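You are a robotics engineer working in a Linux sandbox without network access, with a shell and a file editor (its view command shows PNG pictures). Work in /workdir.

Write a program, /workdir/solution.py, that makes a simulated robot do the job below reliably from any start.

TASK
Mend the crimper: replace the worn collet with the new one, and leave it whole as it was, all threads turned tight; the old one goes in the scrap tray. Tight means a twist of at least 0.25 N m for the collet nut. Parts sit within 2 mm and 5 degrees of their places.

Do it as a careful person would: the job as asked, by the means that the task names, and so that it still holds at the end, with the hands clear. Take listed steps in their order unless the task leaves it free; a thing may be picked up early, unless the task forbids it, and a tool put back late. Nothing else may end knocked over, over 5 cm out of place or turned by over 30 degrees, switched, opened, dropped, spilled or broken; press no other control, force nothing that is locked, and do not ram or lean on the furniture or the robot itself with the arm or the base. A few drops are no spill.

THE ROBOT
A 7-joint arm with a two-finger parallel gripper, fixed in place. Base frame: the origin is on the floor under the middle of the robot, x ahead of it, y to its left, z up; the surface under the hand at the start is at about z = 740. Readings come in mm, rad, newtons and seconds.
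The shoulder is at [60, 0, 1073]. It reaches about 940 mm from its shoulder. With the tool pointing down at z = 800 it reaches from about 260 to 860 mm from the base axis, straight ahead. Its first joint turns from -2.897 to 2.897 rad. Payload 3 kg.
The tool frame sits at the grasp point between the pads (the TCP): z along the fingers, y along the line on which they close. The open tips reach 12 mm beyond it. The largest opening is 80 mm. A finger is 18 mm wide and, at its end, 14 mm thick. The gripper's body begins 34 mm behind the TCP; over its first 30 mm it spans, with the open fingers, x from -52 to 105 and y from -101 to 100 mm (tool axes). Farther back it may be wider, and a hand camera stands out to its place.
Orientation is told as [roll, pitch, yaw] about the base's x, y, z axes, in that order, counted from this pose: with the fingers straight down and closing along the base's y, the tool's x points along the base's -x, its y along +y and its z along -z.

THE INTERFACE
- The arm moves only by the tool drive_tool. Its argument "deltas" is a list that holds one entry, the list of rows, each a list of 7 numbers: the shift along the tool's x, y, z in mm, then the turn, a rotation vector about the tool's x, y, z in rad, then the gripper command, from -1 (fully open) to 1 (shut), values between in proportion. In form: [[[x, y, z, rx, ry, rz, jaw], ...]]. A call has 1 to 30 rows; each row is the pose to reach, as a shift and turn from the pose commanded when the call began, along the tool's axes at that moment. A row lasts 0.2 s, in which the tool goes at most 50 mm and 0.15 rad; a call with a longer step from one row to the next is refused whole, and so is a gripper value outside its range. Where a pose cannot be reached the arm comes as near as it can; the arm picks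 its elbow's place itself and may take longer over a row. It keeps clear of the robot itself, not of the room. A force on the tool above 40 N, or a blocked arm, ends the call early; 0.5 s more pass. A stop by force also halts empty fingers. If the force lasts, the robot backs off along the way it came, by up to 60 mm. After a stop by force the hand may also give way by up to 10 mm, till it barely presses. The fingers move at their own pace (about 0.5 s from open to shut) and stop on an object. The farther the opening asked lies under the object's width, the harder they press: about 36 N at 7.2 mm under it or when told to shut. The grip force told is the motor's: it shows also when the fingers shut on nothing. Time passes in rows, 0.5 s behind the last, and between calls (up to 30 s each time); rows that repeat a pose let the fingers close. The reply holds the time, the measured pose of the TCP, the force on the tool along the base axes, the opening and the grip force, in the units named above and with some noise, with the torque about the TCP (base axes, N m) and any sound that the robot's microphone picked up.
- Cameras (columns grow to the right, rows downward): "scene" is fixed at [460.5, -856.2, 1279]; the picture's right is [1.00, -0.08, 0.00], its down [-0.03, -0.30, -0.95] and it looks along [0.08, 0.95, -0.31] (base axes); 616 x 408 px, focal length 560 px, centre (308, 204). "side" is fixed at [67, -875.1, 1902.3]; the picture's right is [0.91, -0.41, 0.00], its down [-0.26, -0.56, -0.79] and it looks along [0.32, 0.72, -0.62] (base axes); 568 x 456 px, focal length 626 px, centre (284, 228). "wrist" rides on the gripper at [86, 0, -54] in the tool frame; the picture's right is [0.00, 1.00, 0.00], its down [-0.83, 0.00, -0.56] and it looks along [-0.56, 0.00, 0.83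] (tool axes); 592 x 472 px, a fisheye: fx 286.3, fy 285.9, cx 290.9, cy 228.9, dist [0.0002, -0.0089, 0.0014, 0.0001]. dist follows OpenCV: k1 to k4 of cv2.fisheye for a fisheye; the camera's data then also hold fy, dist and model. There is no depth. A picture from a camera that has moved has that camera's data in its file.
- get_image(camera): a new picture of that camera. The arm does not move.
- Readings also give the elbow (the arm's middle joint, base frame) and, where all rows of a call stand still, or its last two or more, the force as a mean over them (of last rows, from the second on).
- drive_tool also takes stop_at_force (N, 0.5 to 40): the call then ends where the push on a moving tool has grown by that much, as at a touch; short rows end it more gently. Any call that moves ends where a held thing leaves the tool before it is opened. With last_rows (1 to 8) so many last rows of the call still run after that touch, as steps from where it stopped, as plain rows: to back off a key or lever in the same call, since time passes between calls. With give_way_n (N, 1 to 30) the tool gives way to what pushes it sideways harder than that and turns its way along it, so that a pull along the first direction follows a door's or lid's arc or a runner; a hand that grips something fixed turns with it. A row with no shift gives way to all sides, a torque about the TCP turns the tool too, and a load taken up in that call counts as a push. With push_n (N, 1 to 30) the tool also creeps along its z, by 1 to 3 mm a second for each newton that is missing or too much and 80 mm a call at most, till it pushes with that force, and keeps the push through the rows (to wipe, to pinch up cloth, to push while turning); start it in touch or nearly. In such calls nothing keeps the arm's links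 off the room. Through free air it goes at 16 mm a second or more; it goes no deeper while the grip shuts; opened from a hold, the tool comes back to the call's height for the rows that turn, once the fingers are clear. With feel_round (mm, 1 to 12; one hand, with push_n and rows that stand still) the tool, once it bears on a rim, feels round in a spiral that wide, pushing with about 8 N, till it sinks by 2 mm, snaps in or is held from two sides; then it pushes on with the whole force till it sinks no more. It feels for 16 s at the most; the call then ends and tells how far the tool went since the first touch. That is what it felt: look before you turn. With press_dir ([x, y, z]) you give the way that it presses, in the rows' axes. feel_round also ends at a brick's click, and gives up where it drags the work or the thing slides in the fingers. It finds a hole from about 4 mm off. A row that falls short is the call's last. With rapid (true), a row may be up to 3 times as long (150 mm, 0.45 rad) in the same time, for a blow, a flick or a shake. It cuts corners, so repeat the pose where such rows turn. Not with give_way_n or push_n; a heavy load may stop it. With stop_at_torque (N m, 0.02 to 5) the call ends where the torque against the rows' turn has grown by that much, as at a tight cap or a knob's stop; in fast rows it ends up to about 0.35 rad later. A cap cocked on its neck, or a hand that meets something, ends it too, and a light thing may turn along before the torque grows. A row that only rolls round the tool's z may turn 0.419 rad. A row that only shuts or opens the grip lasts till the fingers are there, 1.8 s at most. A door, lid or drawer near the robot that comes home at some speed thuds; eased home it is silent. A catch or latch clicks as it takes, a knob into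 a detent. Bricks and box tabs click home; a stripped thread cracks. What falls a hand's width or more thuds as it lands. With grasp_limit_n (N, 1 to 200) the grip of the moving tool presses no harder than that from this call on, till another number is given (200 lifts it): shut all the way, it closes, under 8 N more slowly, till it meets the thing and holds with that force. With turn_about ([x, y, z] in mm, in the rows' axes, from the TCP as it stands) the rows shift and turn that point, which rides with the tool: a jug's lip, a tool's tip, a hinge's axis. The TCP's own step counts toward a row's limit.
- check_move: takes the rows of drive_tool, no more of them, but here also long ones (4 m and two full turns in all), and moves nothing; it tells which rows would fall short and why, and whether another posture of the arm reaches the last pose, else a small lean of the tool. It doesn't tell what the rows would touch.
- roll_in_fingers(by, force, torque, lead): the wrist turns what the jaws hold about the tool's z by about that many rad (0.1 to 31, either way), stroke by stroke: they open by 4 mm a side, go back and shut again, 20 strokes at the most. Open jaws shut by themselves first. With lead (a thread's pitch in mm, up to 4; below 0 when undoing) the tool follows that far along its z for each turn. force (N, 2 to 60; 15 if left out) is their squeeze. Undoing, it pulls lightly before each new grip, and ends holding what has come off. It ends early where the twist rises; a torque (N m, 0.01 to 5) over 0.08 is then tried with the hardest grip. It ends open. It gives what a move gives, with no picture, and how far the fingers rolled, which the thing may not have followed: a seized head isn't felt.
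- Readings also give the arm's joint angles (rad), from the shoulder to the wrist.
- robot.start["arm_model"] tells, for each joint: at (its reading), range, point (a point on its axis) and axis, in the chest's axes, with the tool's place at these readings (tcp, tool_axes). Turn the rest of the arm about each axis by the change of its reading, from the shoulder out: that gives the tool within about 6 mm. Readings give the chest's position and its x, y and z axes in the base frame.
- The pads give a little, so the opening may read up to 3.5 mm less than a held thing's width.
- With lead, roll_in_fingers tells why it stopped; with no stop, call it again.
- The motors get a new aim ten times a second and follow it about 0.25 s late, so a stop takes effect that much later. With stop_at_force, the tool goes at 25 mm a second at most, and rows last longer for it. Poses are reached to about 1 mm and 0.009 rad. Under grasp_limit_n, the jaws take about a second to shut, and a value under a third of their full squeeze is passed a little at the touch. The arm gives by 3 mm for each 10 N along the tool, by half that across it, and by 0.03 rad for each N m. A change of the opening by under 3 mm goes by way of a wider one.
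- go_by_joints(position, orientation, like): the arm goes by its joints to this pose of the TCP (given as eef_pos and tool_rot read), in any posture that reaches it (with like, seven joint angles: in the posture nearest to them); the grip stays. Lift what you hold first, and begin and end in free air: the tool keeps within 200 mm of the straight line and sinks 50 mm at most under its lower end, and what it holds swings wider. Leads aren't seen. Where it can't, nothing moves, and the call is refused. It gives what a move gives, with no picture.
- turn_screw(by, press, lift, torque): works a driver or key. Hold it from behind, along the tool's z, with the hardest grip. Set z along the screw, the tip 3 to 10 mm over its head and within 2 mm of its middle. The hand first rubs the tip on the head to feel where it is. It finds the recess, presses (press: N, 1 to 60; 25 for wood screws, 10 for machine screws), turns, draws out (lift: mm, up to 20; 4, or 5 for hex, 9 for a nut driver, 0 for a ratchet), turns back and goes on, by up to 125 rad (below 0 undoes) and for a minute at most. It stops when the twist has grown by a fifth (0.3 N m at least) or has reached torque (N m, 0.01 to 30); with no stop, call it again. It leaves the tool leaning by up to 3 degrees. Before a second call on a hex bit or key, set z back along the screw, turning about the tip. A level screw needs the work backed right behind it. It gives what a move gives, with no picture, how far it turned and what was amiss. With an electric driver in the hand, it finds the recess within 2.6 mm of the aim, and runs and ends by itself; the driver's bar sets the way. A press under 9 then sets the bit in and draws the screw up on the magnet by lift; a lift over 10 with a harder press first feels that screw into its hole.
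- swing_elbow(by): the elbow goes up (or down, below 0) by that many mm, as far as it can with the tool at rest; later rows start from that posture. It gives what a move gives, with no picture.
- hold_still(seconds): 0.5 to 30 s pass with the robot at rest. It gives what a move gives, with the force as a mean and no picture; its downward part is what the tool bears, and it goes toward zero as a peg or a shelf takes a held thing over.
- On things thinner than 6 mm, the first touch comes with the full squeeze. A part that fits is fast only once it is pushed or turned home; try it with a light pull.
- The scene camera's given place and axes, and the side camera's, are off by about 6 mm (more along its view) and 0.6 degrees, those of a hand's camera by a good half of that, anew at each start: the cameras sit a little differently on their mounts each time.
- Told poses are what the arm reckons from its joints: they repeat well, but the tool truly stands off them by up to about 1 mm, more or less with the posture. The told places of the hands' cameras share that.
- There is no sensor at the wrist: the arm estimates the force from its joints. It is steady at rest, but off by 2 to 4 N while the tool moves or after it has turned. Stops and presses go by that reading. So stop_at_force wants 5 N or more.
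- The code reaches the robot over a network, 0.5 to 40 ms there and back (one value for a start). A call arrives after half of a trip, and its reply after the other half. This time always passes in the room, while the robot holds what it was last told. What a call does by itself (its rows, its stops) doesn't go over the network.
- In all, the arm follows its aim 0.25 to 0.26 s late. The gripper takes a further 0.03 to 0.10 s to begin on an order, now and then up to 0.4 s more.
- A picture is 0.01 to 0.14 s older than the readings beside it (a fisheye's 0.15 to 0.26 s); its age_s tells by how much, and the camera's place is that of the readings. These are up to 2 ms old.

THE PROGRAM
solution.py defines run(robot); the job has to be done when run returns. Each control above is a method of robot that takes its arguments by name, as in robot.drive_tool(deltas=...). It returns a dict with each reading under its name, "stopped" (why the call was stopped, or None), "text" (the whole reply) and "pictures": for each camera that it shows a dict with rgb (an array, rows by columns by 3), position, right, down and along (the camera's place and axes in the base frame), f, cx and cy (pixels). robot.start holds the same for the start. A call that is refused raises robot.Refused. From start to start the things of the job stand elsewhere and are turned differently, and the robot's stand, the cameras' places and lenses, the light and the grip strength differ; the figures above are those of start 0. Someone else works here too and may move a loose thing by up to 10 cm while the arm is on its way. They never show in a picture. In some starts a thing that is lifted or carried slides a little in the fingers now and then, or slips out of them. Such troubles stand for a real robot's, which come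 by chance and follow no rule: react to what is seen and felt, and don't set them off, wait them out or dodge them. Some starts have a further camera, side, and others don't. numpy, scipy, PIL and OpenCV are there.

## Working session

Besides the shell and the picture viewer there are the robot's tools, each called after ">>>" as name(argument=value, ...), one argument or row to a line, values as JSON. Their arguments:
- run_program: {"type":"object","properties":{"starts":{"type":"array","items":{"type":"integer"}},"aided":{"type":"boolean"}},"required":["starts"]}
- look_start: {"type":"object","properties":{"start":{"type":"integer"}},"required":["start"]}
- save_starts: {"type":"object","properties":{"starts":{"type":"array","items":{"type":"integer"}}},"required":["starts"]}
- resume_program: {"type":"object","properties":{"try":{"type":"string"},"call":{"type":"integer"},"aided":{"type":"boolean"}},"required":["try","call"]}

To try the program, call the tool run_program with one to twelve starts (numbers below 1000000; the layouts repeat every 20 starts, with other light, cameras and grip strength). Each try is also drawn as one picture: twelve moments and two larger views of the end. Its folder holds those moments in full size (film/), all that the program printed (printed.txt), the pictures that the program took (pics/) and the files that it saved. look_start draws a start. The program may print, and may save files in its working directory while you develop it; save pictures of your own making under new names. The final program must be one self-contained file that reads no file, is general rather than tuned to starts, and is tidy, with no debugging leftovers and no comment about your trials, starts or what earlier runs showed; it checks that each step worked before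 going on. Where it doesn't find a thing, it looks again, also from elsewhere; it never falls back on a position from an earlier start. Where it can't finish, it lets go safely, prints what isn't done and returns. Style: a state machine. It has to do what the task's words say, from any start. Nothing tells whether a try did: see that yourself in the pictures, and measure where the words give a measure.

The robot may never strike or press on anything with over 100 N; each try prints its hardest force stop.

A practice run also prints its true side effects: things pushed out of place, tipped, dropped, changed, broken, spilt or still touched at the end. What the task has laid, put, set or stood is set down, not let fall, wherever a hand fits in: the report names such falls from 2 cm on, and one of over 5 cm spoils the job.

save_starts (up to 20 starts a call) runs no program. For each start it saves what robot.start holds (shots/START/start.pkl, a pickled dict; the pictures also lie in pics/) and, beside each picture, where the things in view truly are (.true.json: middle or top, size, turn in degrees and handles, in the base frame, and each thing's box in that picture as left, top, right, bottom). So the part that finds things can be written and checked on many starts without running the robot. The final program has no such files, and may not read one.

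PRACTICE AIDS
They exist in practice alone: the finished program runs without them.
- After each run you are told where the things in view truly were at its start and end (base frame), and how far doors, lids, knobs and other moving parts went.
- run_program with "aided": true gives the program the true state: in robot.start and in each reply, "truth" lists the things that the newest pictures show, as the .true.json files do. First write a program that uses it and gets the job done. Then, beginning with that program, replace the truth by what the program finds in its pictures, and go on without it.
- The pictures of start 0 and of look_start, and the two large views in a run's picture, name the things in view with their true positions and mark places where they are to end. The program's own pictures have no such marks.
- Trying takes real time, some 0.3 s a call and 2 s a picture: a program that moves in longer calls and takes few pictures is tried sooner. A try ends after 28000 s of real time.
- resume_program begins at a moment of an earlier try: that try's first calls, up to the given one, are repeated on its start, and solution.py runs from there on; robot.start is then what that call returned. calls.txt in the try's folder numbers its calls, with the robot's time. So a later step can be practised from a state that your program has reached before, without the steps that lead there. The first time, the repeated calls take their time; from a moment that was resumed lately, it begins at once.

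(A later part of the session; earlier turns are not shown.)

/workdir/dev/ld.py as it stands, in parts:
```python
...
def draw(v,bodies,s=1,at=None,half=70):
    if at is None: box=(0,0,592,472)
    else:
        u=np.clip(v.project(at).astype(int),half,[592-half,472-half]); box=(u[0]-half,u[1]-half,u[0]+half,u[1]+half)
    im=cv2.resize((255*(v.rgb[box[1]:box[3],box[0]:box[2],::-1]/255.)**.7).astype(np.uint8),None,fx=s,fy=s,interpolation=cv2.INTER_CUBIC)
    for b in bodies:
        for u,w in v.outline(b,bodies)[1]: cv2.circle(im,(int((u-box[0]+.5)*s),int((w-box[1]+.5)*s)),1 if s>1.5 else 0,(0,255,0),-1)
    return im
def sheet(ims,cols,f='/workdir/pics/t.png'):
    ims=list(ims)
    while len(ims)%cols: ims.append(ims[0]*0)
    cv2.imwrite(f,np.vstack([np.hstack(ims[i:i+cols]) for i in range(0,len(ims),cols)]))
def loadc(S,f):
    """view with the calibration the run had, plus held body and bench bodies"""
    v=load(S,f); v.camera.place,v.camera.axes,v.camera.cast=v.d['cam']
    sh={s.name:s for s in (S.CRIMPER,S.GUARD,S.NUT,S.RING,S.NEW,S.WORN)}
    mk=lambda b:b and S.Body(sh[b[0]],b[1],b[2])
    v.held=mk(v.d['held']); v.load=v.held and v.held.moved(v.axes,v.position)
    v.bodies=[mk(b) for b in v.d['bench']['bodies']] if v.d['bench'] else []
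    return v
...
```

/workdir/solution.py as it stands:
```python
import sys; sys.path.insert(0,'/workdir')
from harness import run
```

>>> run_program(
  starts=[2,5,7,8,11,13,14,15,16,18],
  aided=true,
)

```text
start 2: the program ran to its end; ended at 601 s after 365 calls; force stops 0; side effects: none; picture: runs/025_start2/film.png
truly, at the start (base frame, mm): new collet middle [702.0, 270.0, 759.0], turned 87.0 degrees; collet nut middle [560.0, 370.0, 824.0], turned -90.0 degrees; finger guard middle [560.0, 370.0, 819.0], turned -90.0 degrees; worn collet middle [560.0, 370.0, 820.0], turned -90.0 degrees; scrap top [584.0, 217.0, 744.0], turned 10.0 degrees
truly, at the end (base frame, mm): new collet middle [560.0, 370.0, 820.0], turned 66.0 degrees; collet nut middle [560.0, 370.0, 824.0], turned -109.0 degrees; finger guard middle [560.0, 370.0, 819.0], turned -90.0 degrees; worn collet middle [583.0, 215.0, 763.0], turned -81.0 degrees; scrap top [584.0, 217.0, 744.0], turned 10.0 degrees; scrap tray middle [584.0, 217.0, 755.0], turned 10.0 degrees; red plug middle [559.0, 82.0, 746.0], turned -90.0 degrees; red air hose middle [443.0, 40.0, 743.0]; leaflet middle [845.0, 378.0, 873.0], turned -99.0 degrees; red plug middle [559.0, -2.0, 746.0], turned -90.0 degrees
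Setback (take off the collet nut): the collet nut slipped out of the fingers
Twist on the collet nut: 0.48 N m
cpu 22

start 5: the program ran to its end; ended at 524 s after 311 calls; force stops 0; side effects: none; picture: runs/025_start5/film.png
truly, at the start (base frame, mm): new collet middle [681.0, 55.0, 759.0], turned 170.0 degrees; collet nut middle [660.0, 170.0, 824.0], turned -90.0 degrees; finger guard middle [660.0, 170.0, 819.0], turned -90.0 degrees; scrap top [730.0, 325.0, 744.0], turned -90.0 degrees; red air hose middle [543.0, -160.0, 743.0]; green air hose middle [543.0, -300.0, 743.0]; red plug middle [659.0, -118.0, 746.0], turned -90.0 degrees; red plug middle [659.0, -202.0, 746.0], turned -90.0 degrees
truly, at the end (base frame, mm): new collet middle [660.0, 170.0, 820.0], turned -156.0 degrees; collet nut middle [660.0, 170.0, 824.0], turned -124.0 degrees; finger guard middle [660.0, 170.0, 819.0], turned -90.0 degrees; worn collet middle [729.0, 326.0, 763.0], turned -136.0 degrees; scrap top [730.0, 325.0, 744.0], turned -90.0 degrees; scrap tray middle [730.0, 325.0, 755.0], turned -90.0 degrees; red plug middle [659.0, -118.0, 746.0], turned -90.0 degrees; red air hose middle [543.0, -160.0, 743.0]; leaflet middle [939.0, 91.0, 873.0], turned -89.0 degrees
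Twist on the collet nut: 0.38 N m
cpu 15

start 7: the program ran to its end; ended at 541 s after 310 calls; force stops 0; side effects: none; picture: runs/025_start7/film.png
truly, at the start (base frame, mm): new collet middle [503.0, 168.0, 759.0], turned 97.0 degrees; collet nut middle [460.0, 370.0, 824.0], turned -90.0 degrees; finger guard middle [460.0, 370.0, 819.0], turned -90.0 degrees; worn collet middle [460.0, 370.0, 820.0], turned -90.0 degrees; scrap top [530.0, 525.0, 744.0], turned -90.0 degrees; scrap tray middle [530.0, 525.0, 755.0], turned -90.0 degrees; leaflet middle [710.0, 314.0, 873.0], turned -91.0 degrees; red plug middle [459.0, 82.0, 746.0], turned -90.0 degrees
truly, at the end (base frame, mm): new collet middle [460.0, 370.0, 820.0], turned 131.0 degrees; collet nut middle [460.0, 370.0, 824.0], turned -149.0 degrees; finger guard middle [460.0, 370.0, 819.0], turned -90.0 degrees; worn collet middle [528.0, 526.0, 763.0], turned -44.0 degrees; scrap top [531.0, 525.0, 744.0], turned -90.0 degrees; scrap tray middle [531.0, 525.0, 755.0], turned -90.0 degrees; leaflet middle [710.0, 314.0, 873.0], turned -91.0 degrees; red plug middle [459.0, 82.0, 746.0], turned -90.0 degrees; red air hose middle [343.0, 40.0, 743.0]
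Twist on the collet nut: 0.28 N m
Twist on the collet nut: 0.39 N m
cpu 14

start 8: the program ran to its end; ended at 601 s after 373 calls; force stops 0; side effects: none; picture: runs/025_start8/film.png
truly, at the start (base frame, mm): new collet middle [509.0, -7.0, 759.0], turned -118.0 degrees; collet nut middle [510.0, 170.0, 824.0], turned -90.0 degrees; finger guard middle [510.0, 170.0, 819.0], turned -90.0 degrees; scrap top [580.0, 325.0, 744.0], turned -90.0 degrees; red air hose middle [393.0, -160.0, 743.0]; red plug middle [509.0, -118.0, 746.0], turned -90.0 degrees; red plug middle [509.0, -202.0, 746.0], turned -90.0 degrees; green plug middle [509.0, -258.0, 746.0], turned -90.0 degrees; green air hose middle [393.0, -300.0, 743.0]
truly, at the end (base frame, mm): new collet middle [510.0, 170.0, 820.0], turned 170.0 degrees; collet nut middle [510.0, 170.0, 824.0], turned -128.0 degrees; finger guard middle [510.0, 170.0, 819.0], turned -92.0 degrees; worn collet middle [578.0, 326.0, 763.0], turned -90.0 degrees; scrap top [580.0, 325.0, 744.0], turned -90.0 degrees; scrap tray middle [580.0, 325.0, 755.0], turned -90.0 degrees; red plug middle [509.0, -118.0, 746.0], turned -90.0 degrees; leaflet middle [768.0, 84.0, 873.0], turned -85.0 degrees; red air hose middle [393.0, -160.0, 743.0]; red plug middle [509.0, -202.0, 746.0], turned -90.0 degrees
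Setback (take off the finger guard): the finger guard slipped out of the fingers
Setback (fit the new collet): the new collet slipped out of the fingers
Twist on the collet nut: 0.35 N m
cpu 22

start 11: the program ran to its end; ended at 243 s after 167 calls; force stops 0; side effects: none; picture: runs/025_start11/film.png
truly, at the start (base frame, mm): new collet middle [649.0, 114.0, 759.0], turned -52.0 degrees; collet nut middle [510.0, 220.0, 824.0], turned -90.0 degrees; finger guard middle [510.0, 220.0, 819.0], turned -90.0 degrees; scrap top [580.0, 375.0, 744.0], turned -90.0 degrees; scrap tray middle [580.0, 375.0, 755.0], turned -90.0 degrees
truly, at the end (base frame, mm): new collet middle [649.0, 114.0, 759.0], turned -52.0 degrees; thrust ring middle [425.0, 218.0, 746.0], turned 45.0 degrees; collet nut middle [503.0, 81.0, 756.0], turned 86.0 degrees; finger guard middle [365.0, 219.0, 769.0], turned -90.0 degrees; scrap top [580.0, 375.0, 744.0], turned -90.0 degrees; scrap tray middle [580.0, 375.0, 755.0], turned -90.0 degrees; red plug middle [509.0, -68.0, 746.0], turned -90.0 degrees; red air hose middle [393.0, -110.0, 743.0]; leaflet middle [786.0, 144.0, 873.0], turned -92.0 degrees; red plug middle [509.0, -152.0, 746.0], turned -90.0 degrees
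    ! thud stopped in row 7: the held thing left the tool; the commanded pose is now the measured one [380.9, 360.7, 867.4] o 0.0 t 191.7
Setback (take off the thrust ring): the thrust ring slipped out of the fingers
Setback (take off the thrust ring): no pose of the hand suits the thrust ring
Setback (free the hand): no pose of the hand suits the thrust ring
Setback (free the hand): no pose of the hand suits the thrust ring
Setback (free the hand): no pose of the hand suits the thrust ring
Setback (free the hand): no pose of the hand suits the thrust ring
Not done: take off the thrust ring; put the worn collet in the scrap tray; fit the new collet; fit the thrust ring; screw the collet nut on and tighte
Setback (give up): no pose of the hand suits the thrust ring
cpu 13

start 13: the program ran to its end; ended at 508 s after 301 calls; force stops 0; side effects: none; picture: runs/025_start13/film.png
truly, at the start (base frame, mm): new collet middle [625.0, 202.0, 759.0], turned -159.0 degrees; collet nut middle [510.0, 270.0, 824.0], turned -90.0 degrees; finger guard middle [510.0, 270.0, 819.0], turned -90.0 degrees; worn collet middle [510.0, 270.0, 820.0], turned -90.0 degrees; scrap top [580.0, 425.0, 744.0], turned -90.0 degrees; scrap tray middle [580.0, 425.0, 755.0], turned -90.0 degrees
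truly, at the end (base frame, mm): new collet middle [510.0, 270.0, 820.0], turned -159.0 degrees; collet nut middle [510.0, 270.0, 824.0], turned -136.0 degrees; finger guard middle [510.0, 270.0, 819.0], turned -90.0 degrees; worn collet middle [580.0, 426.0, 763.0], turned -44.0 degrees; scrap top [580.0, 425.0, 744.0], turned -90.0 degrees; scrap tray middle [580.0, 425.0, 755.0], turned -90.0 degrees; red plug middle [509.0, -18.0, 746.0], turned -90.0 degrees; red air hose middle [393.0, -60.0, 743.0]; leaflet middle [785.0, 170.0, 873.0], turned -89.0 degrees; red plug middle [509.0, -102.0, 746.0], turned -90.0 degrees
Twist on the collet nut: 0.34 N m
cpu 15

start 14: the program ran to its end; ended at 507 s after 301 calls; force stops 0; side effects: none; picture: runs/025_start14/film.png
truly, at the start (base frame, mm): new collet middle [617.0, 375.0, 759.0], turned -49.0 degrees; collet nut middle [510.0, 320.0, 824.0], turned -90.0 degrees; finger guard middle [510.0, 320.0, 819.0], turned -90.0 degrees; worn collet middle [510.0, 320.0, 820.0], turned -90.0 degrees; scrap top [580.0, 475.0, 744.0], turned -90.0 degrees; leaflet middle [792.0, 301.0, 873.0], turned -83.0 degrees; red plug middle [509.0, 32.0, 746.0], turned -90.0 degrees
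truly, at the end (base frame, mm): new collet middle [510.0, 320.0, 820.0], turned -49.0 degrees; collet nut middle [510.0, 320.0, 824.0], turned -139.0 degrees; finger guard middle [510.0, 320.0, 819.0], turned -90.0 degrees; worn collet middle [579.0, 475.0, 763.0], turned -44.0 degrees; scrap top [580.0, 475.0, 744.0], turned -90.0 degrees; scrap tray middle [580.0, 475.0, 755.0], turned -90.0 degrees; red plug middle [509.0, 32.0, 746.0], turned -90.0 degrees; leaflet middle [792.0, 301.0, 873.0], turned -83.0 degrees; red air hose middle [393.0, -10.0, 743.0]; red plug middle [509.0, -52.0, 746.0], turned -90.0 degrees
Twist on the collet nut: 0.42 N m
cpu 15

start 15: the program ran to its end; ended at 637 s after 374 calls; force stops 0; side effects: none; picture: runs/025_start15/film.png
truly, at the start (base frame, mm): new collet middle [725.0, 127.0, 759.0], turned -105.0 degrees; collet nut middle [610.0, 170.0, 824.0], turned -90.0 degrees; finger guard middle [610.0, 170.0, 819.0], turned -90.0 degrees; scrap top [680.0, 325.0, 744.0], turned -90.0 degrees; scrap tray middle [680.0, 325.0, 755.0], turned -90.0 degrees
truly, at the end (base frame, mm): new collet middle [610.0, 170.0, 820.0], turned -118.0 degrees; collet nut middle [610.0, 170.0, 824.0], turned -124.0 degrees; finger guard middle [610.0, 170.0, 819.0], turned -90.0 degrees; worn collet middle [688.0, 348.0, 754.0], turned 46.0 degrees; scrap top [682.0, 348.0, 744.0], turned -95.0 degrees; scrap tray middle [682.0, 348.0, 755.0], turned -95.0 degrees; red plug middle [609.0, -118.0, 746.0], turned -90.0 degrees; leaflet middle [868.0, 129.0, 873.0], turned -92.0 degrees; red air hose middle [493.0, -160.0, 743.0]; red plug middle [609.0, -202.0, 746.0], turned -90.0 degrees
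Setback (put the worn collet in the scrap tray): the worn collet slipped out of the fingers
Twist on the collet nut: 0.42 N m
cpu 24

start 16: the program ran to its end; ended at 360 s after 267 calls; force stops 0; side effects: none; picture: runs/025_start16/film.png
truly, at the start (base frame, mm): new collet middle [692.0, 246.0, 759.0], turned 50.0 degrees; collet nut middle [560.0, 220.0, 824.0], turned -90.0 degrees; finger guard middle [560.0, 220.0, 819.0], turned -90.0 degrees; worn collet middle [560.0, 220.0, 820.0], turned -90.0 degrees; scrap top [630.0, 375.0, 744.0], turned -90.0 degrees; red plug middle [559.0, -68.0, 746.0], turned -90.0 degrees; red air hose middle [443.0, -110.0, 743.0]; red plug middle [559.0, -152.0, 746.0], turned -90.0 degrees
truly, at the end (base frame, mm): new collet middle [692.0, 246.0, 759.0], turned 50.0 degrees; thrust ring middle [471.0, 262.0, 746.0], turned -31.0 degrees; collet nut middle [484.0, 86.0, 756.0], turned 88.0 degrees; finger guard middle [415.0, 218.0, 769.0], turned -90.0 degrees; worn collet middle [560.0, 220.0, 820.0], turned -90.0 degrees; scrap top [630.0, 375.0, 744.0], turned -90.0 degrees; scrap tray middle [630.0, 375.0, 755.0], turned -90.0 degrees; red plug middle [559.0, -68.0, 746.0], turned -90.0 degrees; leaflet middle [828.0, 217.0, 873.0], turned -89.0 degrees; red air hose middle [443.0, -110.0, 743.0]; red plug middle [559.0, -152.0, 746.0], turned -90.0 degrees
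Setback (take off the thrust ring): the thrust ring slipped out of the fingers
Setback (take off the thrust ring): the thrust ring slipped out of the fingers
Setback (take off the thrust ring): the fingers met something on their way down
Setback (take off the thrust ring): the fingers met something on their way down
Setback (take off the thrust ring): the fingers met something on their way down
Setback (take off the thrust ring): no pose of the hand suits the thrust ring
Not done: take off the thrust ring; put the worn collet in the scrap tray; fit the new collet; fit the thrust ring; screw the collet nut on and tighte
Setback (give up): no pose of the hand suits the thrust ring
cpu 26

start 18: the program ran to its end; ended at 506 s after 309 calls; force stops 0; side effects: ch collet worn was dropped, not set down; picture: runs/025_start18/film.png
truly, at the start (base frame, mm): new collet middle [498.0, 263.0, 759.0], turned 53.0 degrees; finger guard middle [610.0, 220.0, 819.0], turned -90.0 degrees; scrap top [680.0, 375.0, 744.0], turned -90.0 degrees
truly, at the end (base frame, mm): new collet middle [610.0, 220.0, 820.0], turned 53.0 degrees; collet nut middle [610.0, 220.0, 824.0], turned -130.0 degrees; finger guard middle [610.0, 220.0, 819.0], turned -90.0 degrees; worn collet middle [672.0, 396.0, 754.0], turned 168.0 degrees; scrap top [680.0, 377.0, 744.0], turned -91.0 degrees; scrap tray middle [680.0, 377.0, 755.0], turned -91.0 degrees; red plug middle [609.0, -68.0, 746.0], turned -90.0 degrees; red air hose middle [493.0, -110.0, 743.0]; leaflet middle [913.0, 180.0, 873.0], turned -100.0 degrees
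Setback (put the worn collet in the scrap tray): the worn collet slipped out of the fingers
Twist on the collet nut: 0.35 N m
cpu 17
```

```bash
cd /workdir/runs; for s in 11 16 15 18; do echo "== $s"; grep -B4 -A22 -m1 "slipped" 025_start$s/log.txt | sed 's/stopped in row [0-9]*: the held thing left the tool; the commanded pose is now the measured on/LEFT/' | awk '/^Done/ && NR>6 {exit} {print}' | cut -c1-125; done
```

```text
== 11
Done: take off the collet nut
  #17 locate thrust ring [510.09 220.3  830.68] lean 0.00 0.87 err [ 0.09  0.3  -0.32] true tilt 0
    take [0.83 0.   8.52] [-0.  0. -1.] o 29.1 yaw 0.00 tilt 0.00
    ! thud LEFTe [380.9, 360.7, 867.4] o 0.0 t 191.7
Setback (take off the thrust ring): the thrust ring slipped out of the fingers
  #21 inspect [425.29 217.88 744.19] [-0.01 -0.01 -1.  ] 0.91
  #21 search thrust ring [425.05 218.26 745.44] [-0.04 -0.02 -1.  ] err [ 0.05  0.26 -0.56] true tilt 180
  #22 locate thrust ring [425.56 218.1  745.44] lean 3.10 0.46 err [ 0.56  0.1  -0.56] true tilt 180
  #23 locate thrust ring [425.59 218.22 745.44] lean 3.10 0.47 err [ 0.59  0.22 -0.56] true tilt 180
    take [-0.46  0.    8.86] [-0.06 -0.    1.  ] o 28.3 yaw -0.00 tilt 0.10
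Setback (take off the thrust ring): no pose of the hand suits the thrust ring
Setback (free the hand): no pose of the hand suits the thrust ring
Setback (free the hand): no pose of the hand suits the thrust ring
Setback (free the hand): no pose of the hand suits the thrust ring
Setback (free the hand): no pose of the hand suits the thrust ring
Not done: take off the thrust ring; put the worn collet in the scrap tray; fit the new collet; fit the thrust ring; screw the
Setback (give up): no pose of the hand suits the thrust ring
    touch True foot [425.43 217.79 754.03] lean 3.10 yaw -0.00 tilt 0.10 t 240.6
== 16
Done: take off the collet nut
  #17 locate thrust ring [560.06 219.85 830.73] lean 0.00 0.88 err [ 0.06 -0.15 -0.27] true tilt 0
    take [0.43 0.   8.57] [ 0. -0. -1.] o 29.0 yaw 0.00 tilt 0.00
    !  LEFTe [566.5, 145.9, 867.3] o 0.0 t 182.7
Setback (take off the thrust ring): the thrust ring slipped out of the fingers
  #21 inspect [721.87  50.53 754.38] [-0.26 -0.97 -0.01] 0.70
  #21 search thrust ring [721.29  51.18 753.91] [0.26 0.96 0.01] err [ 0.29  0.18 -0.09] true tilt 90
  #22 locate thrust ring [720.3   51.1  753.91] lean 1.56 0.54 err [-0.7   0.1  -0.09] true tilt 90
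  #23 locate thrust ring [721.35  51.07 753.91] lean 1.56 0.56 err [ 0.35  0.07 -0.09] true tilt 90
    take [3.75 0.   6.69] [ 0. -1. -0.] o 11.9 yaw 2.86 tilt 0.70
  #24 hold [3.4  0.03 6.69] 1.998 0.55 err [ 0.66  0.04 -1.18] true tilt 90
    touch True foot [574.07  92.78 754.02] lean 1.57 yaw -0.40 tilt 0.00 t 237.9
  #25 locate thrust ring [580.52  83.31 754.63] lean 1.57 0.85 err [ 0.52  0.31 -0.37] true tilt 90
    take [-8.65  0.    1.93] [ 0.98 -0.   -0.2 ] o 28.4 yaw 1.18 tilt -0.20
  #26 hold [-11.53  -0.03   4.68] 1.288 0.94 err [ 0.51 -0.07 -4.42] true tilt 33
  #27 hold [-11.87  -0.02   4.67] 1.288 0.81 err [-0.03  0.42 -4.1 ] true tilt 30
    !  LEFTe [501.2, 199.6, 868.6] o 0.0 t 271.9
Setback (take off the thrust ring): the thrust ring slipped out of the fingers
  #31 inspect [471.53 261.01 745.43] [0.02 0.01 1.  ] 0.88
  #31 search thrust ring [471.34 260.68 745.44] [-0.   -0.01 -1.  ] err [ 0.34 -0.32 -0.56] true tilt 0
  #32 locate thrust ring [471.15 261.07 745.44] lean 3.13 0.97 err [ 0.15  0.07 -0.56] true tilt 0
  #33 locate thrust ring [471.27 261.   745.44] lean 3.13 0.97 err [ 0.27  0.   -0.56] true tilt 0
    TOUCH empty [470.8  263.16 766.7 ] 756.2479193315409
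Setback (take off the thrust ring): the fingers met something on their way down
  #34 locate thrust ring [471.25 260.63 745.44] lean 3.13 0.92 err [ 0.25 -0.37 -0.56] true tilt 0
  #35 locate thrust ring [470.96 260.74 745.44] lean 3.13 0.92 err [-0.04 -0.26 -0.56] true tilt 0
    TOUCH empty [470.95 261.82 766.9 ] 756.0525701478115
== 15
Done: take off the thrust ring
  #20 locate worn collet [609.42 170.1  819.58] lean 0.00 0.67 err [-0.58  0.1  -0.42] true tilt 0
    take [-0.02  0.    9.01] [-0.  0. -1.] o 18.8 yaw 0.00 tilt 0.00
    !  LEFTe [630.1, 221.9, 855.7] o 0.0 t 214.8
Setback (put the worn collet in the scrap tray): the worn collet slipped out of the fingers
  #24 inspect [726.44 258.28 748.87] [-0.59  0.81  0.01] False
  #32 inspect [656.33 398.34 750.2 ] [ 0.99 -0.11  0.11] False
  #36 inspect [723.87 185.63 749.47] [ 0.37  0.93 -0.01] 0.60
  #36 search worn collet [724.33 186.19 749.46] [0.36 0.93 0.01] err [ 0.33  0.19 -0.54] true tilt 90
  #37 locate worn collet [724.54 186.27 749.46] lean 1.56 0.46 err [ 0.54  0.27 -0.54] true tilt 90
    take [-3.19  0.    4.73] [ 0.  1. -0.] o 37.4 yaw -0.35 tilt 0.10
  #41 hold [-3.55 -0.01  4.72] -0.042 0.49 err [ 0.18  1.01 -0.54] true tilt 90
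    touch True foot [698.17 332.73 753.6 ] lean 1.57 yaw 0.80 tilt 0.00 t 343.8
  #42 locate worn collet [688.09 348.   753.48] lean 1.57 0.67 err [ 0.09  0.   -0.52] true tilt 90
== 18
Done: take off the thrust ring
  #20 locate worn collet [609.57 219.56 819.96] lean 0.00 0.67 err [-0.43 -0.44 -0.04] true tilt 0
    take [-0.05  0.    9.24] [-0. -0. -1.] o 18.9 yaw 0.00 tilt 0.00
    !  LEFTe [680.0, 375.4, 856.8] o 0.0 t 211.2
Setback (put the worn collet in the scrap tray): the worn collet slipped out of the fingers
  #24 inspect [672.1  396.36 754.  ] [-0.2  -0.98  0.01] 0.46
  #24 search worn collet [672.38 396.25 753.67] [-0.21 -0.98  0.01] err [ 0.38  0.25 -0.33] true tilt 90
  #25 locate worn collet [672.45 396.56 753.67] lean 1.57 0.73 err [ 0.45  0.56 -0.33] true tilt 90
```

```bash
cd /workdir/dev; cat > f10.py <<'E'
from ld import *; import core as S
ims=[]
for f in ('025_start11/x_020','025_start11/x_021','025_start11/x_023','025_start16/x_025','025_start16/x_030','025_start16/x_031','025_start16/x_033','025_start16/x_026'):
    v=loadc(S,glob.glob(f'/workdir/runs/{f}*png')[0]); t=v.truth['thrust ring']; print(f,t['tilt'],end='; ')
    ims.append(draw(v,[],4,np.array(t['centre']),42))
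v=loadc(S,glob.glob('/workdir/runs/025_start11/x_007*png')[0])
sheet(ims,4)
E
python3 f10.py
```

```text
025_start11/x_020 180; 025_start11/x_021 180; 025_start11/x_023 180; 025_start16/x_025 90; 025_start16/x_030 0; 025_start16/x_031 0; 025_start16/x_033 0; 025_start16/x_026 33; 
```

View /workdir/pics/t.png

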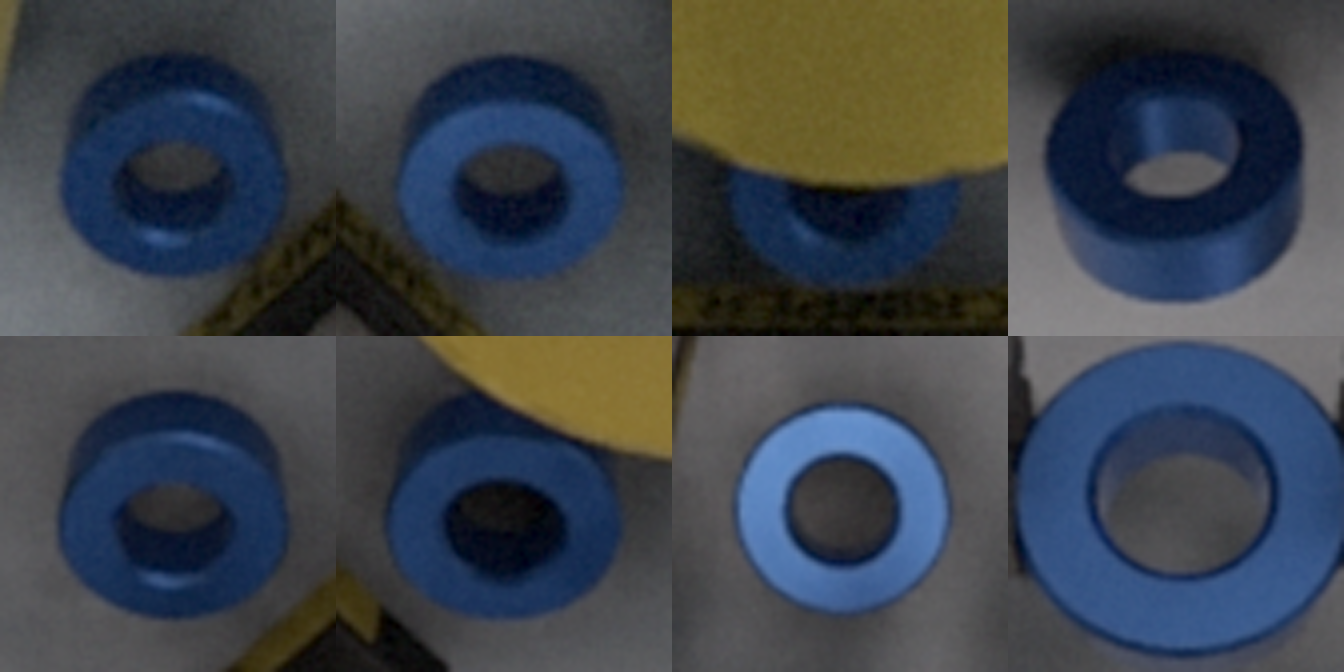

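```bash
cd /workdir && ls && cat mk.sh && wc -l p1_vision.py p2_bench.py p3_job.py harness.py && cat p1_vision.py
```

```text
__pycache__
aided.py
core.py
crop.py
dev
exp1.py
exp2.py
exp3.py
exp4.py
exp5.py
exp6.py
exp7.py
exp8.py
harness.py
lib.py
mk.sh
mont.py
p1_vision.py
p2_bench.py
p3_job.py
pics
runs
shots
solution.py
start0
tile.py
zt.py
#!/bin/bash
# mk.sh [module]: build core.py; solution.py runs the dev module, or is the program itself without one
cd /workdir; cat p1_vision.py p2_bench.py p3_job.py > core.py; python3 -c "import core" || exit 1
if [ -n "$1" ]; then printf "import sys; sys.path.insert(0,'/workdir')\nfrom $1 import run\n" > solution.py; else cp core.py solution.py; fi
  419 p1_vision.py
  341 p2_bench.py
  654 p3_job.py
   88 harness.py
 1502 total
"""Replace a crimper's worn collet with the new one.

From the spindle up the crimper carries a collet, a thrust ring, a collet nut and a
finger guard. All are turned parts, so each is found by fitting the outline of a few
stacked drums to the edges in the wrist camera's pictures. Lengths are in mm, angles
in rad, forces in N.
"""
import enum
import itertools
from dataclasses import dataclass, replace
from typing import NamedTuple

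import cv2
import numpy as np
from scipy.spatial.transform import Rotation

UP = np.array([0., 0., 1.])
TOOL_DOWN = np.diag([-1., 1., -1.])
NOMINAL_TABLE = 740.
WORK_RADIUS = 400.
GOOD_MATCH = .3        # least agreement of a model with a picture

TIP_REACH = 12.        # finger tips beyond the TCP
PALM_DEPTH = 34.       # gripper body behind the TCP
FULL_OPENING = 80.
GRASP_PLAY = 18.       # by this much the fingers open wider than a part
GRIP_FORCE = 34.
TOUCH_FORCE = 7.
SNAP_FORCE = 18.

PITCH = 1.5
THREAD_LENGTH = 5.3
STROKE = 2.6
STROKE_LEAD = PITCH * STROKE / (2 * np.pi)
TIGHT = 0.25           # N m
TIGHTENING_TORQUE = 0.4


# ---------------------------------------------------------------- shapes

@dataclass(frozen=True)
class Shape:
    """A turned part. Heights run along its axis, from its foot."""
    name: str
    drums: tuple          # (radius, from, to) of the solid cylinders
    rims: tuple           # (radius, height) of the circles that show as edges
    colour: str = "grey"
    seat: float = 0.      # height of its foot over the table when it is fitted
    hold: float = 0.      # height at which the TCP takes it
    settles: float = 0.   # let go with less lean than this, it drops onto its foot

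    @property
    def radius(self):
        return max(drum[0] for drum in self.drums)

    @property
    def height(self):
        return max(drum[2] for drum in self.drums)


CRIMPER = Shape("crimper", ((54.7, 46, 49.7), (25, 49.7, 60), (15.8, 69, 74.5)),
                ((54.7, 49.7), (25, 49.7), (25, 60), (15.8, 74.5), (10.5, 74.5)))
GUARD = Shape("finger guard", ((29.4, .4, 55.7), (27.4, 55.7, 58)),
              ((29.45, .4), (29.4, 55.7), (27.4, 57.9), (8.7, 58), (26, 0)),
              "yellow", seat=50, hold=42, settles=.55)
NUT = Shape("collet nut", ((21.6, 0, 31.8), (20.5, 31.8, 33)),
            ((21.7, .1), (21.6, 31.8), (20.5, 33), (8.1, 33), (16.5, 0)),
            "grey", seat=67.7, hold=21, settles=.6)
RING = Shape("thrust ring", ((14.9, 0, 11.2), (14, 11.2, 12)), ((14.95, .6), (14.9, 11.2), (7.9, 12), (7.9, 0)),
             "blue", seat=85, hold=14.5, settles=.8)
NEW = Shape("new collet", ((9.9, 0, 24.2), (6.8, 24.2, 38)),
            ((9.8, .9), (9.9, 24.2), (6.8, 37), (4.1, 38), (4.1, 0)),
            "yellow", seat=61, hold=28, settles=.4)
WORN = replace(NEW, name="worn collet", colour="brown")
TRAY = Shape("scrap tray", ((55, 0, 30),), (), "red")

PLATE_TOP, PLATE_REACH, DECK_TOP = 10., 95., 50.
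TRAY_SIZE, TRAY_FLOOR = np.array([110., 90.]), 4.
LEAFLET_SLOPE = 1.45

# Tests on redness and yellowness (against the table's) and on brightness, all logarithmic.
COLOURS = {
    "yellow": lambda red, yellow, light: (yellow > .5) & (red > -.05) & (red < .5 * yellow),
    "blue": lambda red, yellow, light: (yellow < -.4) & (red < -.15),
    "brown": lambda red, yellow, light: (red > .25) & (red > .5 * yellow) & (yellow > .2) & (light < 3.4),
    "red": lambda red, yellow, light: (red > .6) & (red > yellow),
    "grey": lambda red, yellow, light: (abs(red) < .22) & (abs(yellow) < .38),
}


def unit(vectors):
    return vectors / (np.linalg.norm(vectors, axis=-1, keepdims=True) + 1e-12)


def turn(rotation_vector):
    return cv2.Rodrigues(np.array(rotation_vector, float))[0]


def tool_axes(yaw, tilt=0.):
    """The tool pointing down, turned by yaw, its camera side raised by tilt."""
    return turn(UP * yaw) @ TOOL_DOWN @ turn([0, tilt, 0])


def circle(radius, height, count, start=0.):
    angles = start + np.linspace(0, 2 * np.pi, count, endpoint=False)
    return np.c_[radius * np.cos(angles), radius * np.sin(angles), np.full(count, float(height))]


def grid(*ranges):
    return np.array(list(itertools.product(*ranges)), float)


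def disc(radius):
    return cv2.getStructuringElement(cv2.MORPH_ELLIPSE, (2 * radius + 1, 2 * radius + 1))


@dataclass
class Body:
    """A shape at a pose. The last column of axes runs from its foot to its top."""
    shape: Shape
    centre: np.ndarray
    axes: np.ndarray

    @classmethod
    def standing(cls, shape, xy, foot_height):
        return cls(shape, np.array([*xy[:2], foot_height + shape.height / 2]), np.eye(3))

    @property
    def axis(self):
        return self.axes[:, 2]

    @property
    def foot(self):
        return self.centre - self.axis * self.shape.height / 2

    @property
    def lean(self):
        return np.arccos(np.clip(self.axis[2], -1, 1))

    def moved(self, rotation, shift):
        return Body(self.shape, rotation @ self.centre + shift, rotation @ self.axes)

    def to_world(self, points):
        return points @ self.axes.T + self.foot

    def corners(self):
        """Points on the end circles of its drums; their hull holds the body."""
        return self.to_world(np.vstack([circle(radius, height, 24) for radius, *ends in self.shape.drums
                                        for height in ends]))

    def inner_points(self):
        radius, low, high = self.shape.drums[0]
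        return self.to_world(np.vstack([circle(.75 * radius, low + (high - low) * part, 10, part)
                                        for part in (.2, .5, .8)]))

    def hides(self, points, eye):
        """Which of the points have this body between them and the eye."""
        start, ray = (points - self.foot) @ self.axes, (eye - points) @ self.axes
        across = (ray[:, :2] ** 2).sum(1) + 1e-9
        nearest = -(start[:, :2] * ray[:, :2]).sum(1) / across
        gap = (start[:, :2] ** 2).sum(1) / across - nearest ** 2
        hidden = np.zeros(len(points), bool)
        for radius, low, high in self.shape.drums:
            half = np.sqrt(np.maximum((radius - .3) ** 2 / across - gap, 0))
            ends = (np.array([[low + .3], [high - .3]]) - start[:, 2]) / (ray[:, 2] + 1e-9)
            hidden |= (np.maximum(np.maximum(nearest - half, ends.min(0)), 0)
                       < np.minimum(nearest + half, ends.max(0)))
        return hidden

    def outline(self, eye):
        """Points and tangents, in the body's own frame, of the edges that show from the eye."""
        local_eye = (eye - self.foot) @ self.axes
        distance, bearing = np.hypot(*local_eye[:2]), np.arctan2(local_eye[1], local_eye[0])
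        points, tangents = [], []
        for radius, height in self.shape.rims:
            count = int(16 + 2.5 * radius)
            points.append(circle(radius, height, count))
            tangents.append(circle(1, 0, count, np.pi / 2))
        for radius, low, high in self.shape.drums:
            heights = np.arange(low + 2, high - 1, 2.)
            for side in (-1, 1) if distance > radius else ():
                base = circle(radius, 0, 1, bearing + side * np.arccos(radius / distance))
                points.append(base + np.outer(heights, UP))
                tangents.append(np.tile(UP, (len(heights), 1)))
        points, tangents = np.vstack(points), np.vstack(tangents)
        shown = ~self.hides(self.to_world(points), eye)
        return points[shown], tangents[shown]


class Tray(Body):
    """An open box, long along its own x."""

    def rectangle(self, margin, height):
        return self.to_world(grid((-1, 1), (-1, 1), [1]) * [*(TRAY_SIZE / 2 + margin), height])

    def holds(self, point):
        return (abs((point - self.centre) @ self.axes)[:2] < TRAY_SIZE / 2 - 5).all()

    def inner_points(self):
        return self.to_world(grid((-.8, -.4, 0, .4, .8), (-.8, 0, .8), [1]) * [*TRAY_SIZE / 2, TRAY.height])

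    def hides(self, points, eye):
        return np.zeros(len(points), bool)

    def outline(self, eye):
        """The straight stretches of its rim, and of its base where a wall faces the eye."""
        local_eye, points, tangents = (eye - self.foot) @ self.axes, [], []
        for across, side in itertools.product((0, 1), (-1, 1)):
            normal, along = side * np.eye(3)[across], np.eye(3)[1 - across]
            half_width, half_length = TRAY_SIZE[across] / 2, TRAY_SIZE[1 - across] / 2
            edge = np.outer(np.arange(9 - half_length, half_length - 8, 3), along) + normal * half_width
            for height in (TRAY.height - 1, 1) if local_eye @ normal > half_width + 15 else (TRAY.height - 1,):
                points.append(edge + height * UP)
                tangents.append(np.tile(along, (len(edge), 1)))
        return np.vstack(points), np.vstack(tangents)


def resting_poses(shape, xy, support):
    """The ways a part can lie on a level surface: on its foot, on its top, on its side."""
    upright = Body.standing(shape, xy, support)
    poses = [upright, Body(shape, upright.centre, turn([np.pi, 0, 0]))]
    for heading in np.linspace(0, 2 * np.pi, 24, endpoint=False):
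        poses.append(Body(shape, np.array([*xy[:2], support + shape.radius]),
                          turn(UP * heading) @ turn([0, np.pi / 2, 0])))
    return poses


# ---------------------------------------------------------------- pictures

class Camera:
    """The wrist camera: its lens, its place on the hand and its colour cast."""

    def __init__(self, picture, position, axes):
        self.focus = np.array([picture["f"], picture["fy"]])
        self.middle = np.array([picture["cx"], picture["cy"]])
        self.distortion = np.array([*picture["dist"][::-1], 1.])
        self.told_place = (np.array(picture["position"]) - position) @ axes
        self.told_axes = np.array([picture[key] for key in ("right", "down", "along")]) @ axes
        self.cast = np.zeros(3, np.float32)
        self.correct(np.zeros(6))

    def correct(self, error):
        self.place = self.told_place + error[:3]
        self.axes = turn(error[3:]) @ self.told_axes


class View:
    """A wrist picture with the pose of the hand that took it."""

    def __init__(self, camera, rgb, position, axes, opening):
        self.camera, self.position, self.axes, self.opening = camera, position, axes, opening
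        rgb = rgb.astype(np.float32)
        self.size = np.array(rgb.shape[1::-1])
        self.image = cv2.GaussianBlur(np.sqrt(rgb + 6), (0, 0), .7)
        red, green, blue = cv2.split(np.log(cv2.GaussianBlur(rgb, (0, 0), 1.2) + 8))
        self.tint = cv2.merge([red - green, (red + green) / 2 - blue, (red + green + blue) / 3])
        soft = cv2.GaussianBlur(self.image, (0, 0), .7)
        dx, dy = cv2.Sobel(soft, -1, 1, 0) / 8, cv2.Sobel(soft, -1, 0, 1) / 8
        xx, yy, xy = (dx * dx).sum(2), (dy * dy).sum(2), (dx * dy).sum(2)
        self.steepness = np.sqrt(xx + yy)
        # Edge directions as doubled angles, so that the sign of the contrast drops out.
        self.edges = cv2.merge([xx - yy, 2 * xy]) / (xx + yy + .15 ** 2)[..., None]
        self.soft_edges = cv2.GaussianBlur(self.edges, (0, 0), 1.5)

    @property
    def eye(self):
        return self.position + self.axes @ self.camera.place

    def project(self, points):
        ray = (points - self.eye) @ (self.axes @ self.camera.axes.T)
        off_axis = np.hypot(ray[..., 0], ray[..., 1]) + 1e-9
        angle = np.arctan2(off_axis, ray[..., 2])
        bent = angle * np.polyval(self.camera.distortion, angle ** 2)
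        return ray[..., :2] * (bent / off_axis)[..., None] * self.camera.focus + self.camera.middle

    def read(self, image, points):
        """The image's values where the points appear."""
        column, row = np.clip(np.rint(self.project(points)), 0, self.size - 1).astype(int).T
        return image[row, column]

    def shows(self, points, bodies=()):
        """Which points are in the picture, behind neither the hand nor one of the bodies."""
        pixels = self.project(points)
        shown = ((pixels > 6) & (pixels < self.size - 7)).all(1)
        shown &= np.linalg.norm(pixels - self.size / 2, axis=1) < self.size[0] / 2
        start = (points - self.position) @ self.axes
        ray = self.camera.place - start
        start[:, 1], ray[:, 1] = abs(start[:, 1]), ray[:, 1] * np.sign(start[:, 1])
        pad = self.opening / 2
        for box in (((-52, -110, -120), (24, 110, -PALM_DEPTH)),
                    ((-10, pad + .5, -10), (10, pad + 16, 13)),
                    ((-13, pad + 5, -36), (13, pad + 29, -7))):
            crossing = (np.array(box)[:, None] - start) / (ray + 1e-9)
            shown &= np.maximum(crossing.min(0).max(1), 0) >= crossing.max(0).min(1)
        for body in bodies:
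            shown &= ~body.hides(points, self.eye)
        return shown

    def silhouette(self, body, margin):
        """Which pixels are on the body or within the margin round it."""
        hull = cv2.convexHull(np.rint(self.project(body.corners())).astype(np.int32))
        return cv2.dilate(cv2.fillConvexPoly(np.zeros(self.size[::-1], np.uint8), hull, 1), disc(margin)) > 0

    def coloured(self, colour):
        return COLOURS[colour](*cv2.split(self.tint - self.camera.cast))

    def bare_table(self):
        """The largest smooth patch that has the table's colour."""
        plain = (self.steepness < .17) & (abs(self.tint - self.camera.cast)[..., :2].max(2) < .13)
        plain = cv2.morphologyEx(plain.astype(np.uint8), cv2.MORPH_OPEN, disc(3))
        _, labels, stats, _ = cv2.connectedComponentsWithStats(plain, connectivity=4)
        return labels == 1 + np.argmax([*stats[1:, cv2.CC_STAT_AREA], 0])

    def outline(self, body, others):
        """The body's visible edge points (own frame), their pixels and their normals."""
        local, tangents = body.outline(self.eye)
        points = body.to_world(local)
        shown = self.shows(points, [other for other in others if other is not body])
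        pixels = self.project(points[shown])
        along = unit(self.project(points[shown] + .1 * tangents[shown] @ body.axes.T) - pixels)
        return local[shown], pixels, along[:, ::-1] * [1, -1]

    def snap(self, pixels, normals, reach):
        """Move each pixel along its normal onto an edge; also tell how clear that edge is."""
        steps = np.arange(-reach - 1, reach + 1.01, .5)
        line = pixels[:, None] + normals[:, None] * steps[:, None]
        beside = 1.2 * normals[:, None, ::-1] * [1, -1]
        profile = sum(cv2.remap(self.image, (line + side * beside).astype(np.float32), None, cv2.INTER_CUBIC)
                      for side in (-1, 0, 1)) / 3
        slope = np.linalg.norm(profile[:, 2:] - profile[:, :-2], axis=2)
        before, here, after, steps = slope[:, :-2], slope[:, 1:-1], slope[:, 2:], steps[2:-2]
        merit = np.sqrt(here) * ((here > before) & (here >= after)) * np.exp(-.85 * (steps / reach) ** 2)
        best = np.arange(len(pixels)), merit.argmax(1)
        bend = np.minimum(before[best] - 2 * here[best] + after[best], -1e-6)
        shift = steps[best[1]] + np.clip(.25 * (before[best] - after[best]) / bend, -.5, .5)
        clearness = np.clip((here[best] - .1) / .5, 0, 1) * (merit[best] > 0)
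        return pixels + normals * shift[:, None], clearness


# ---------------------------------------------------------------- fitting

def fit(views, bodies, others, adjust, spread, reaches=(4, 3, 2, 2)):
    """Pull the bodies' outlines onto the edges of the views.

    adjust(x) puts the model into state x; spread tells how far each entry of x may be from zero.
    """
    x, prior = np.zeros(len(spread)), np.array(spread, float) ** -2.
    for reach in reaches:
        matches = []
        for view, body in itertools.product(views, bodies):
            local, pixels, normals = view.outline(body, [*bodies, *others])
            if len(local):
                matches.append((view, body, local, normals, *view.snap(pixels, normals, reach)))
        if not matches:
            return
        clearness = np.concatenate([match[-1] for match in matches])

        def misses(state):
            adjust(state)
            return np.concatenate([((view.project(body.to_world(local)) - edge) * normals).sum(1)
                                   for view, body, local, normals, edge, _ in matches])

        miss = misses(x)
        slopes = np.array([(misses(x + 1e-4 * step) - miss) / 1e-4 for step in np.eye(len(x))]).T
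        for _ in range(3):
            weights = .5 * clearness / (1 + (4 * miss / reach) ** 2)
            x = x - np.linalg.solve(slopes.T @ (slopes * weights[:, None]) + np.diag(prior),
                                    slopes.T @ (weights * miss) + prior * x)
            miss = misses(x)


def fitted(guess, views, others, spread, frame=np.eye(3), reaches=(4, 3, 2, 2)):
    """The guess, shifted along and turned about the frame's axes till it fits the views."""
    body = replace(guess)

    def adjust(x):
        body.centre = guess.centre + frame @ x[:3]
        body.axes = turn(frame @ x[3:]) @ guess.axes

    fit(views, [body], others, adjust, spread, reaches)
    return body


def agreement(body, views, others, shifts=None):
    """How well edges and colour bear the body out, up to 1; with shifts, roughly, for each shift."""
    rough = shifts is not None
    shifts = shifts if rough else np.zeros((1, 3))
    edge_sum, edge_count, colour_sum, colour_count = np.zeros(len(shifts)), 0, np.zeros(len(shifts)), 0
    for view in views:
        _, pixels, normals = view.outline(body, others)
        inner = body.inner_points()
        inner = inner[view.shows(inner, [other for other in others if other is not body])]
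        if not len(pixels) or not len(inner):
            continue
        offsets = (view.project(body.centre + shifts) - view.project(body.centre))[:, None]
        found = cv2.remap(view.soft_edges if rough else view.edges,
                          (pixels + offsets).astype(np.float32), None, cv2.INTER_LINEAR)
        edge_sum += found[..., 0] @ (normals[:, 0] ** 2 - normals[:, 1] ** 2) + found[..., 1] @ (2 * normals.prod(1))
        edge_count += len(pixels)
        tint = cv2.remap(view.tint, (view.project(inner) + offsets).astype(np.float32), None, cv2.INTER_NEAREST)
        colour_sum += COLOURS[body.shape.colour](*np.moveaxis(tint - view.camera.cast, 2, 0)).sum(1)
        colour_count += len(inner)
    enough = (20 + 2 * body.shape.radius) * len(views)
    score = edge_sum / max(edge_count, enough) * np.minimum(colour_sum / max(colour_count, 1) / .6, 1)
    return score if rough else score[0]


def best_shifts(guesses, views, others, shifts, keep):
    """The few guesses that agree best with the views, each moved by its best shift."""
    ranked = []
    for guess in guesses:
        scores = agreement(guess, views, others, shifts)
        ranked.append((scores.max(), replace(guess, centre=guess.centre + shifts[scores.argmax()])))
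    return [body for _, body in sorted(ranked, key=lambda pair: -pair[0])[:keep]]


def level_shifts(reach, step):
    steps = np.arange(-reach, reach + .01, step)
    return grid(steps, steps, [0])
```

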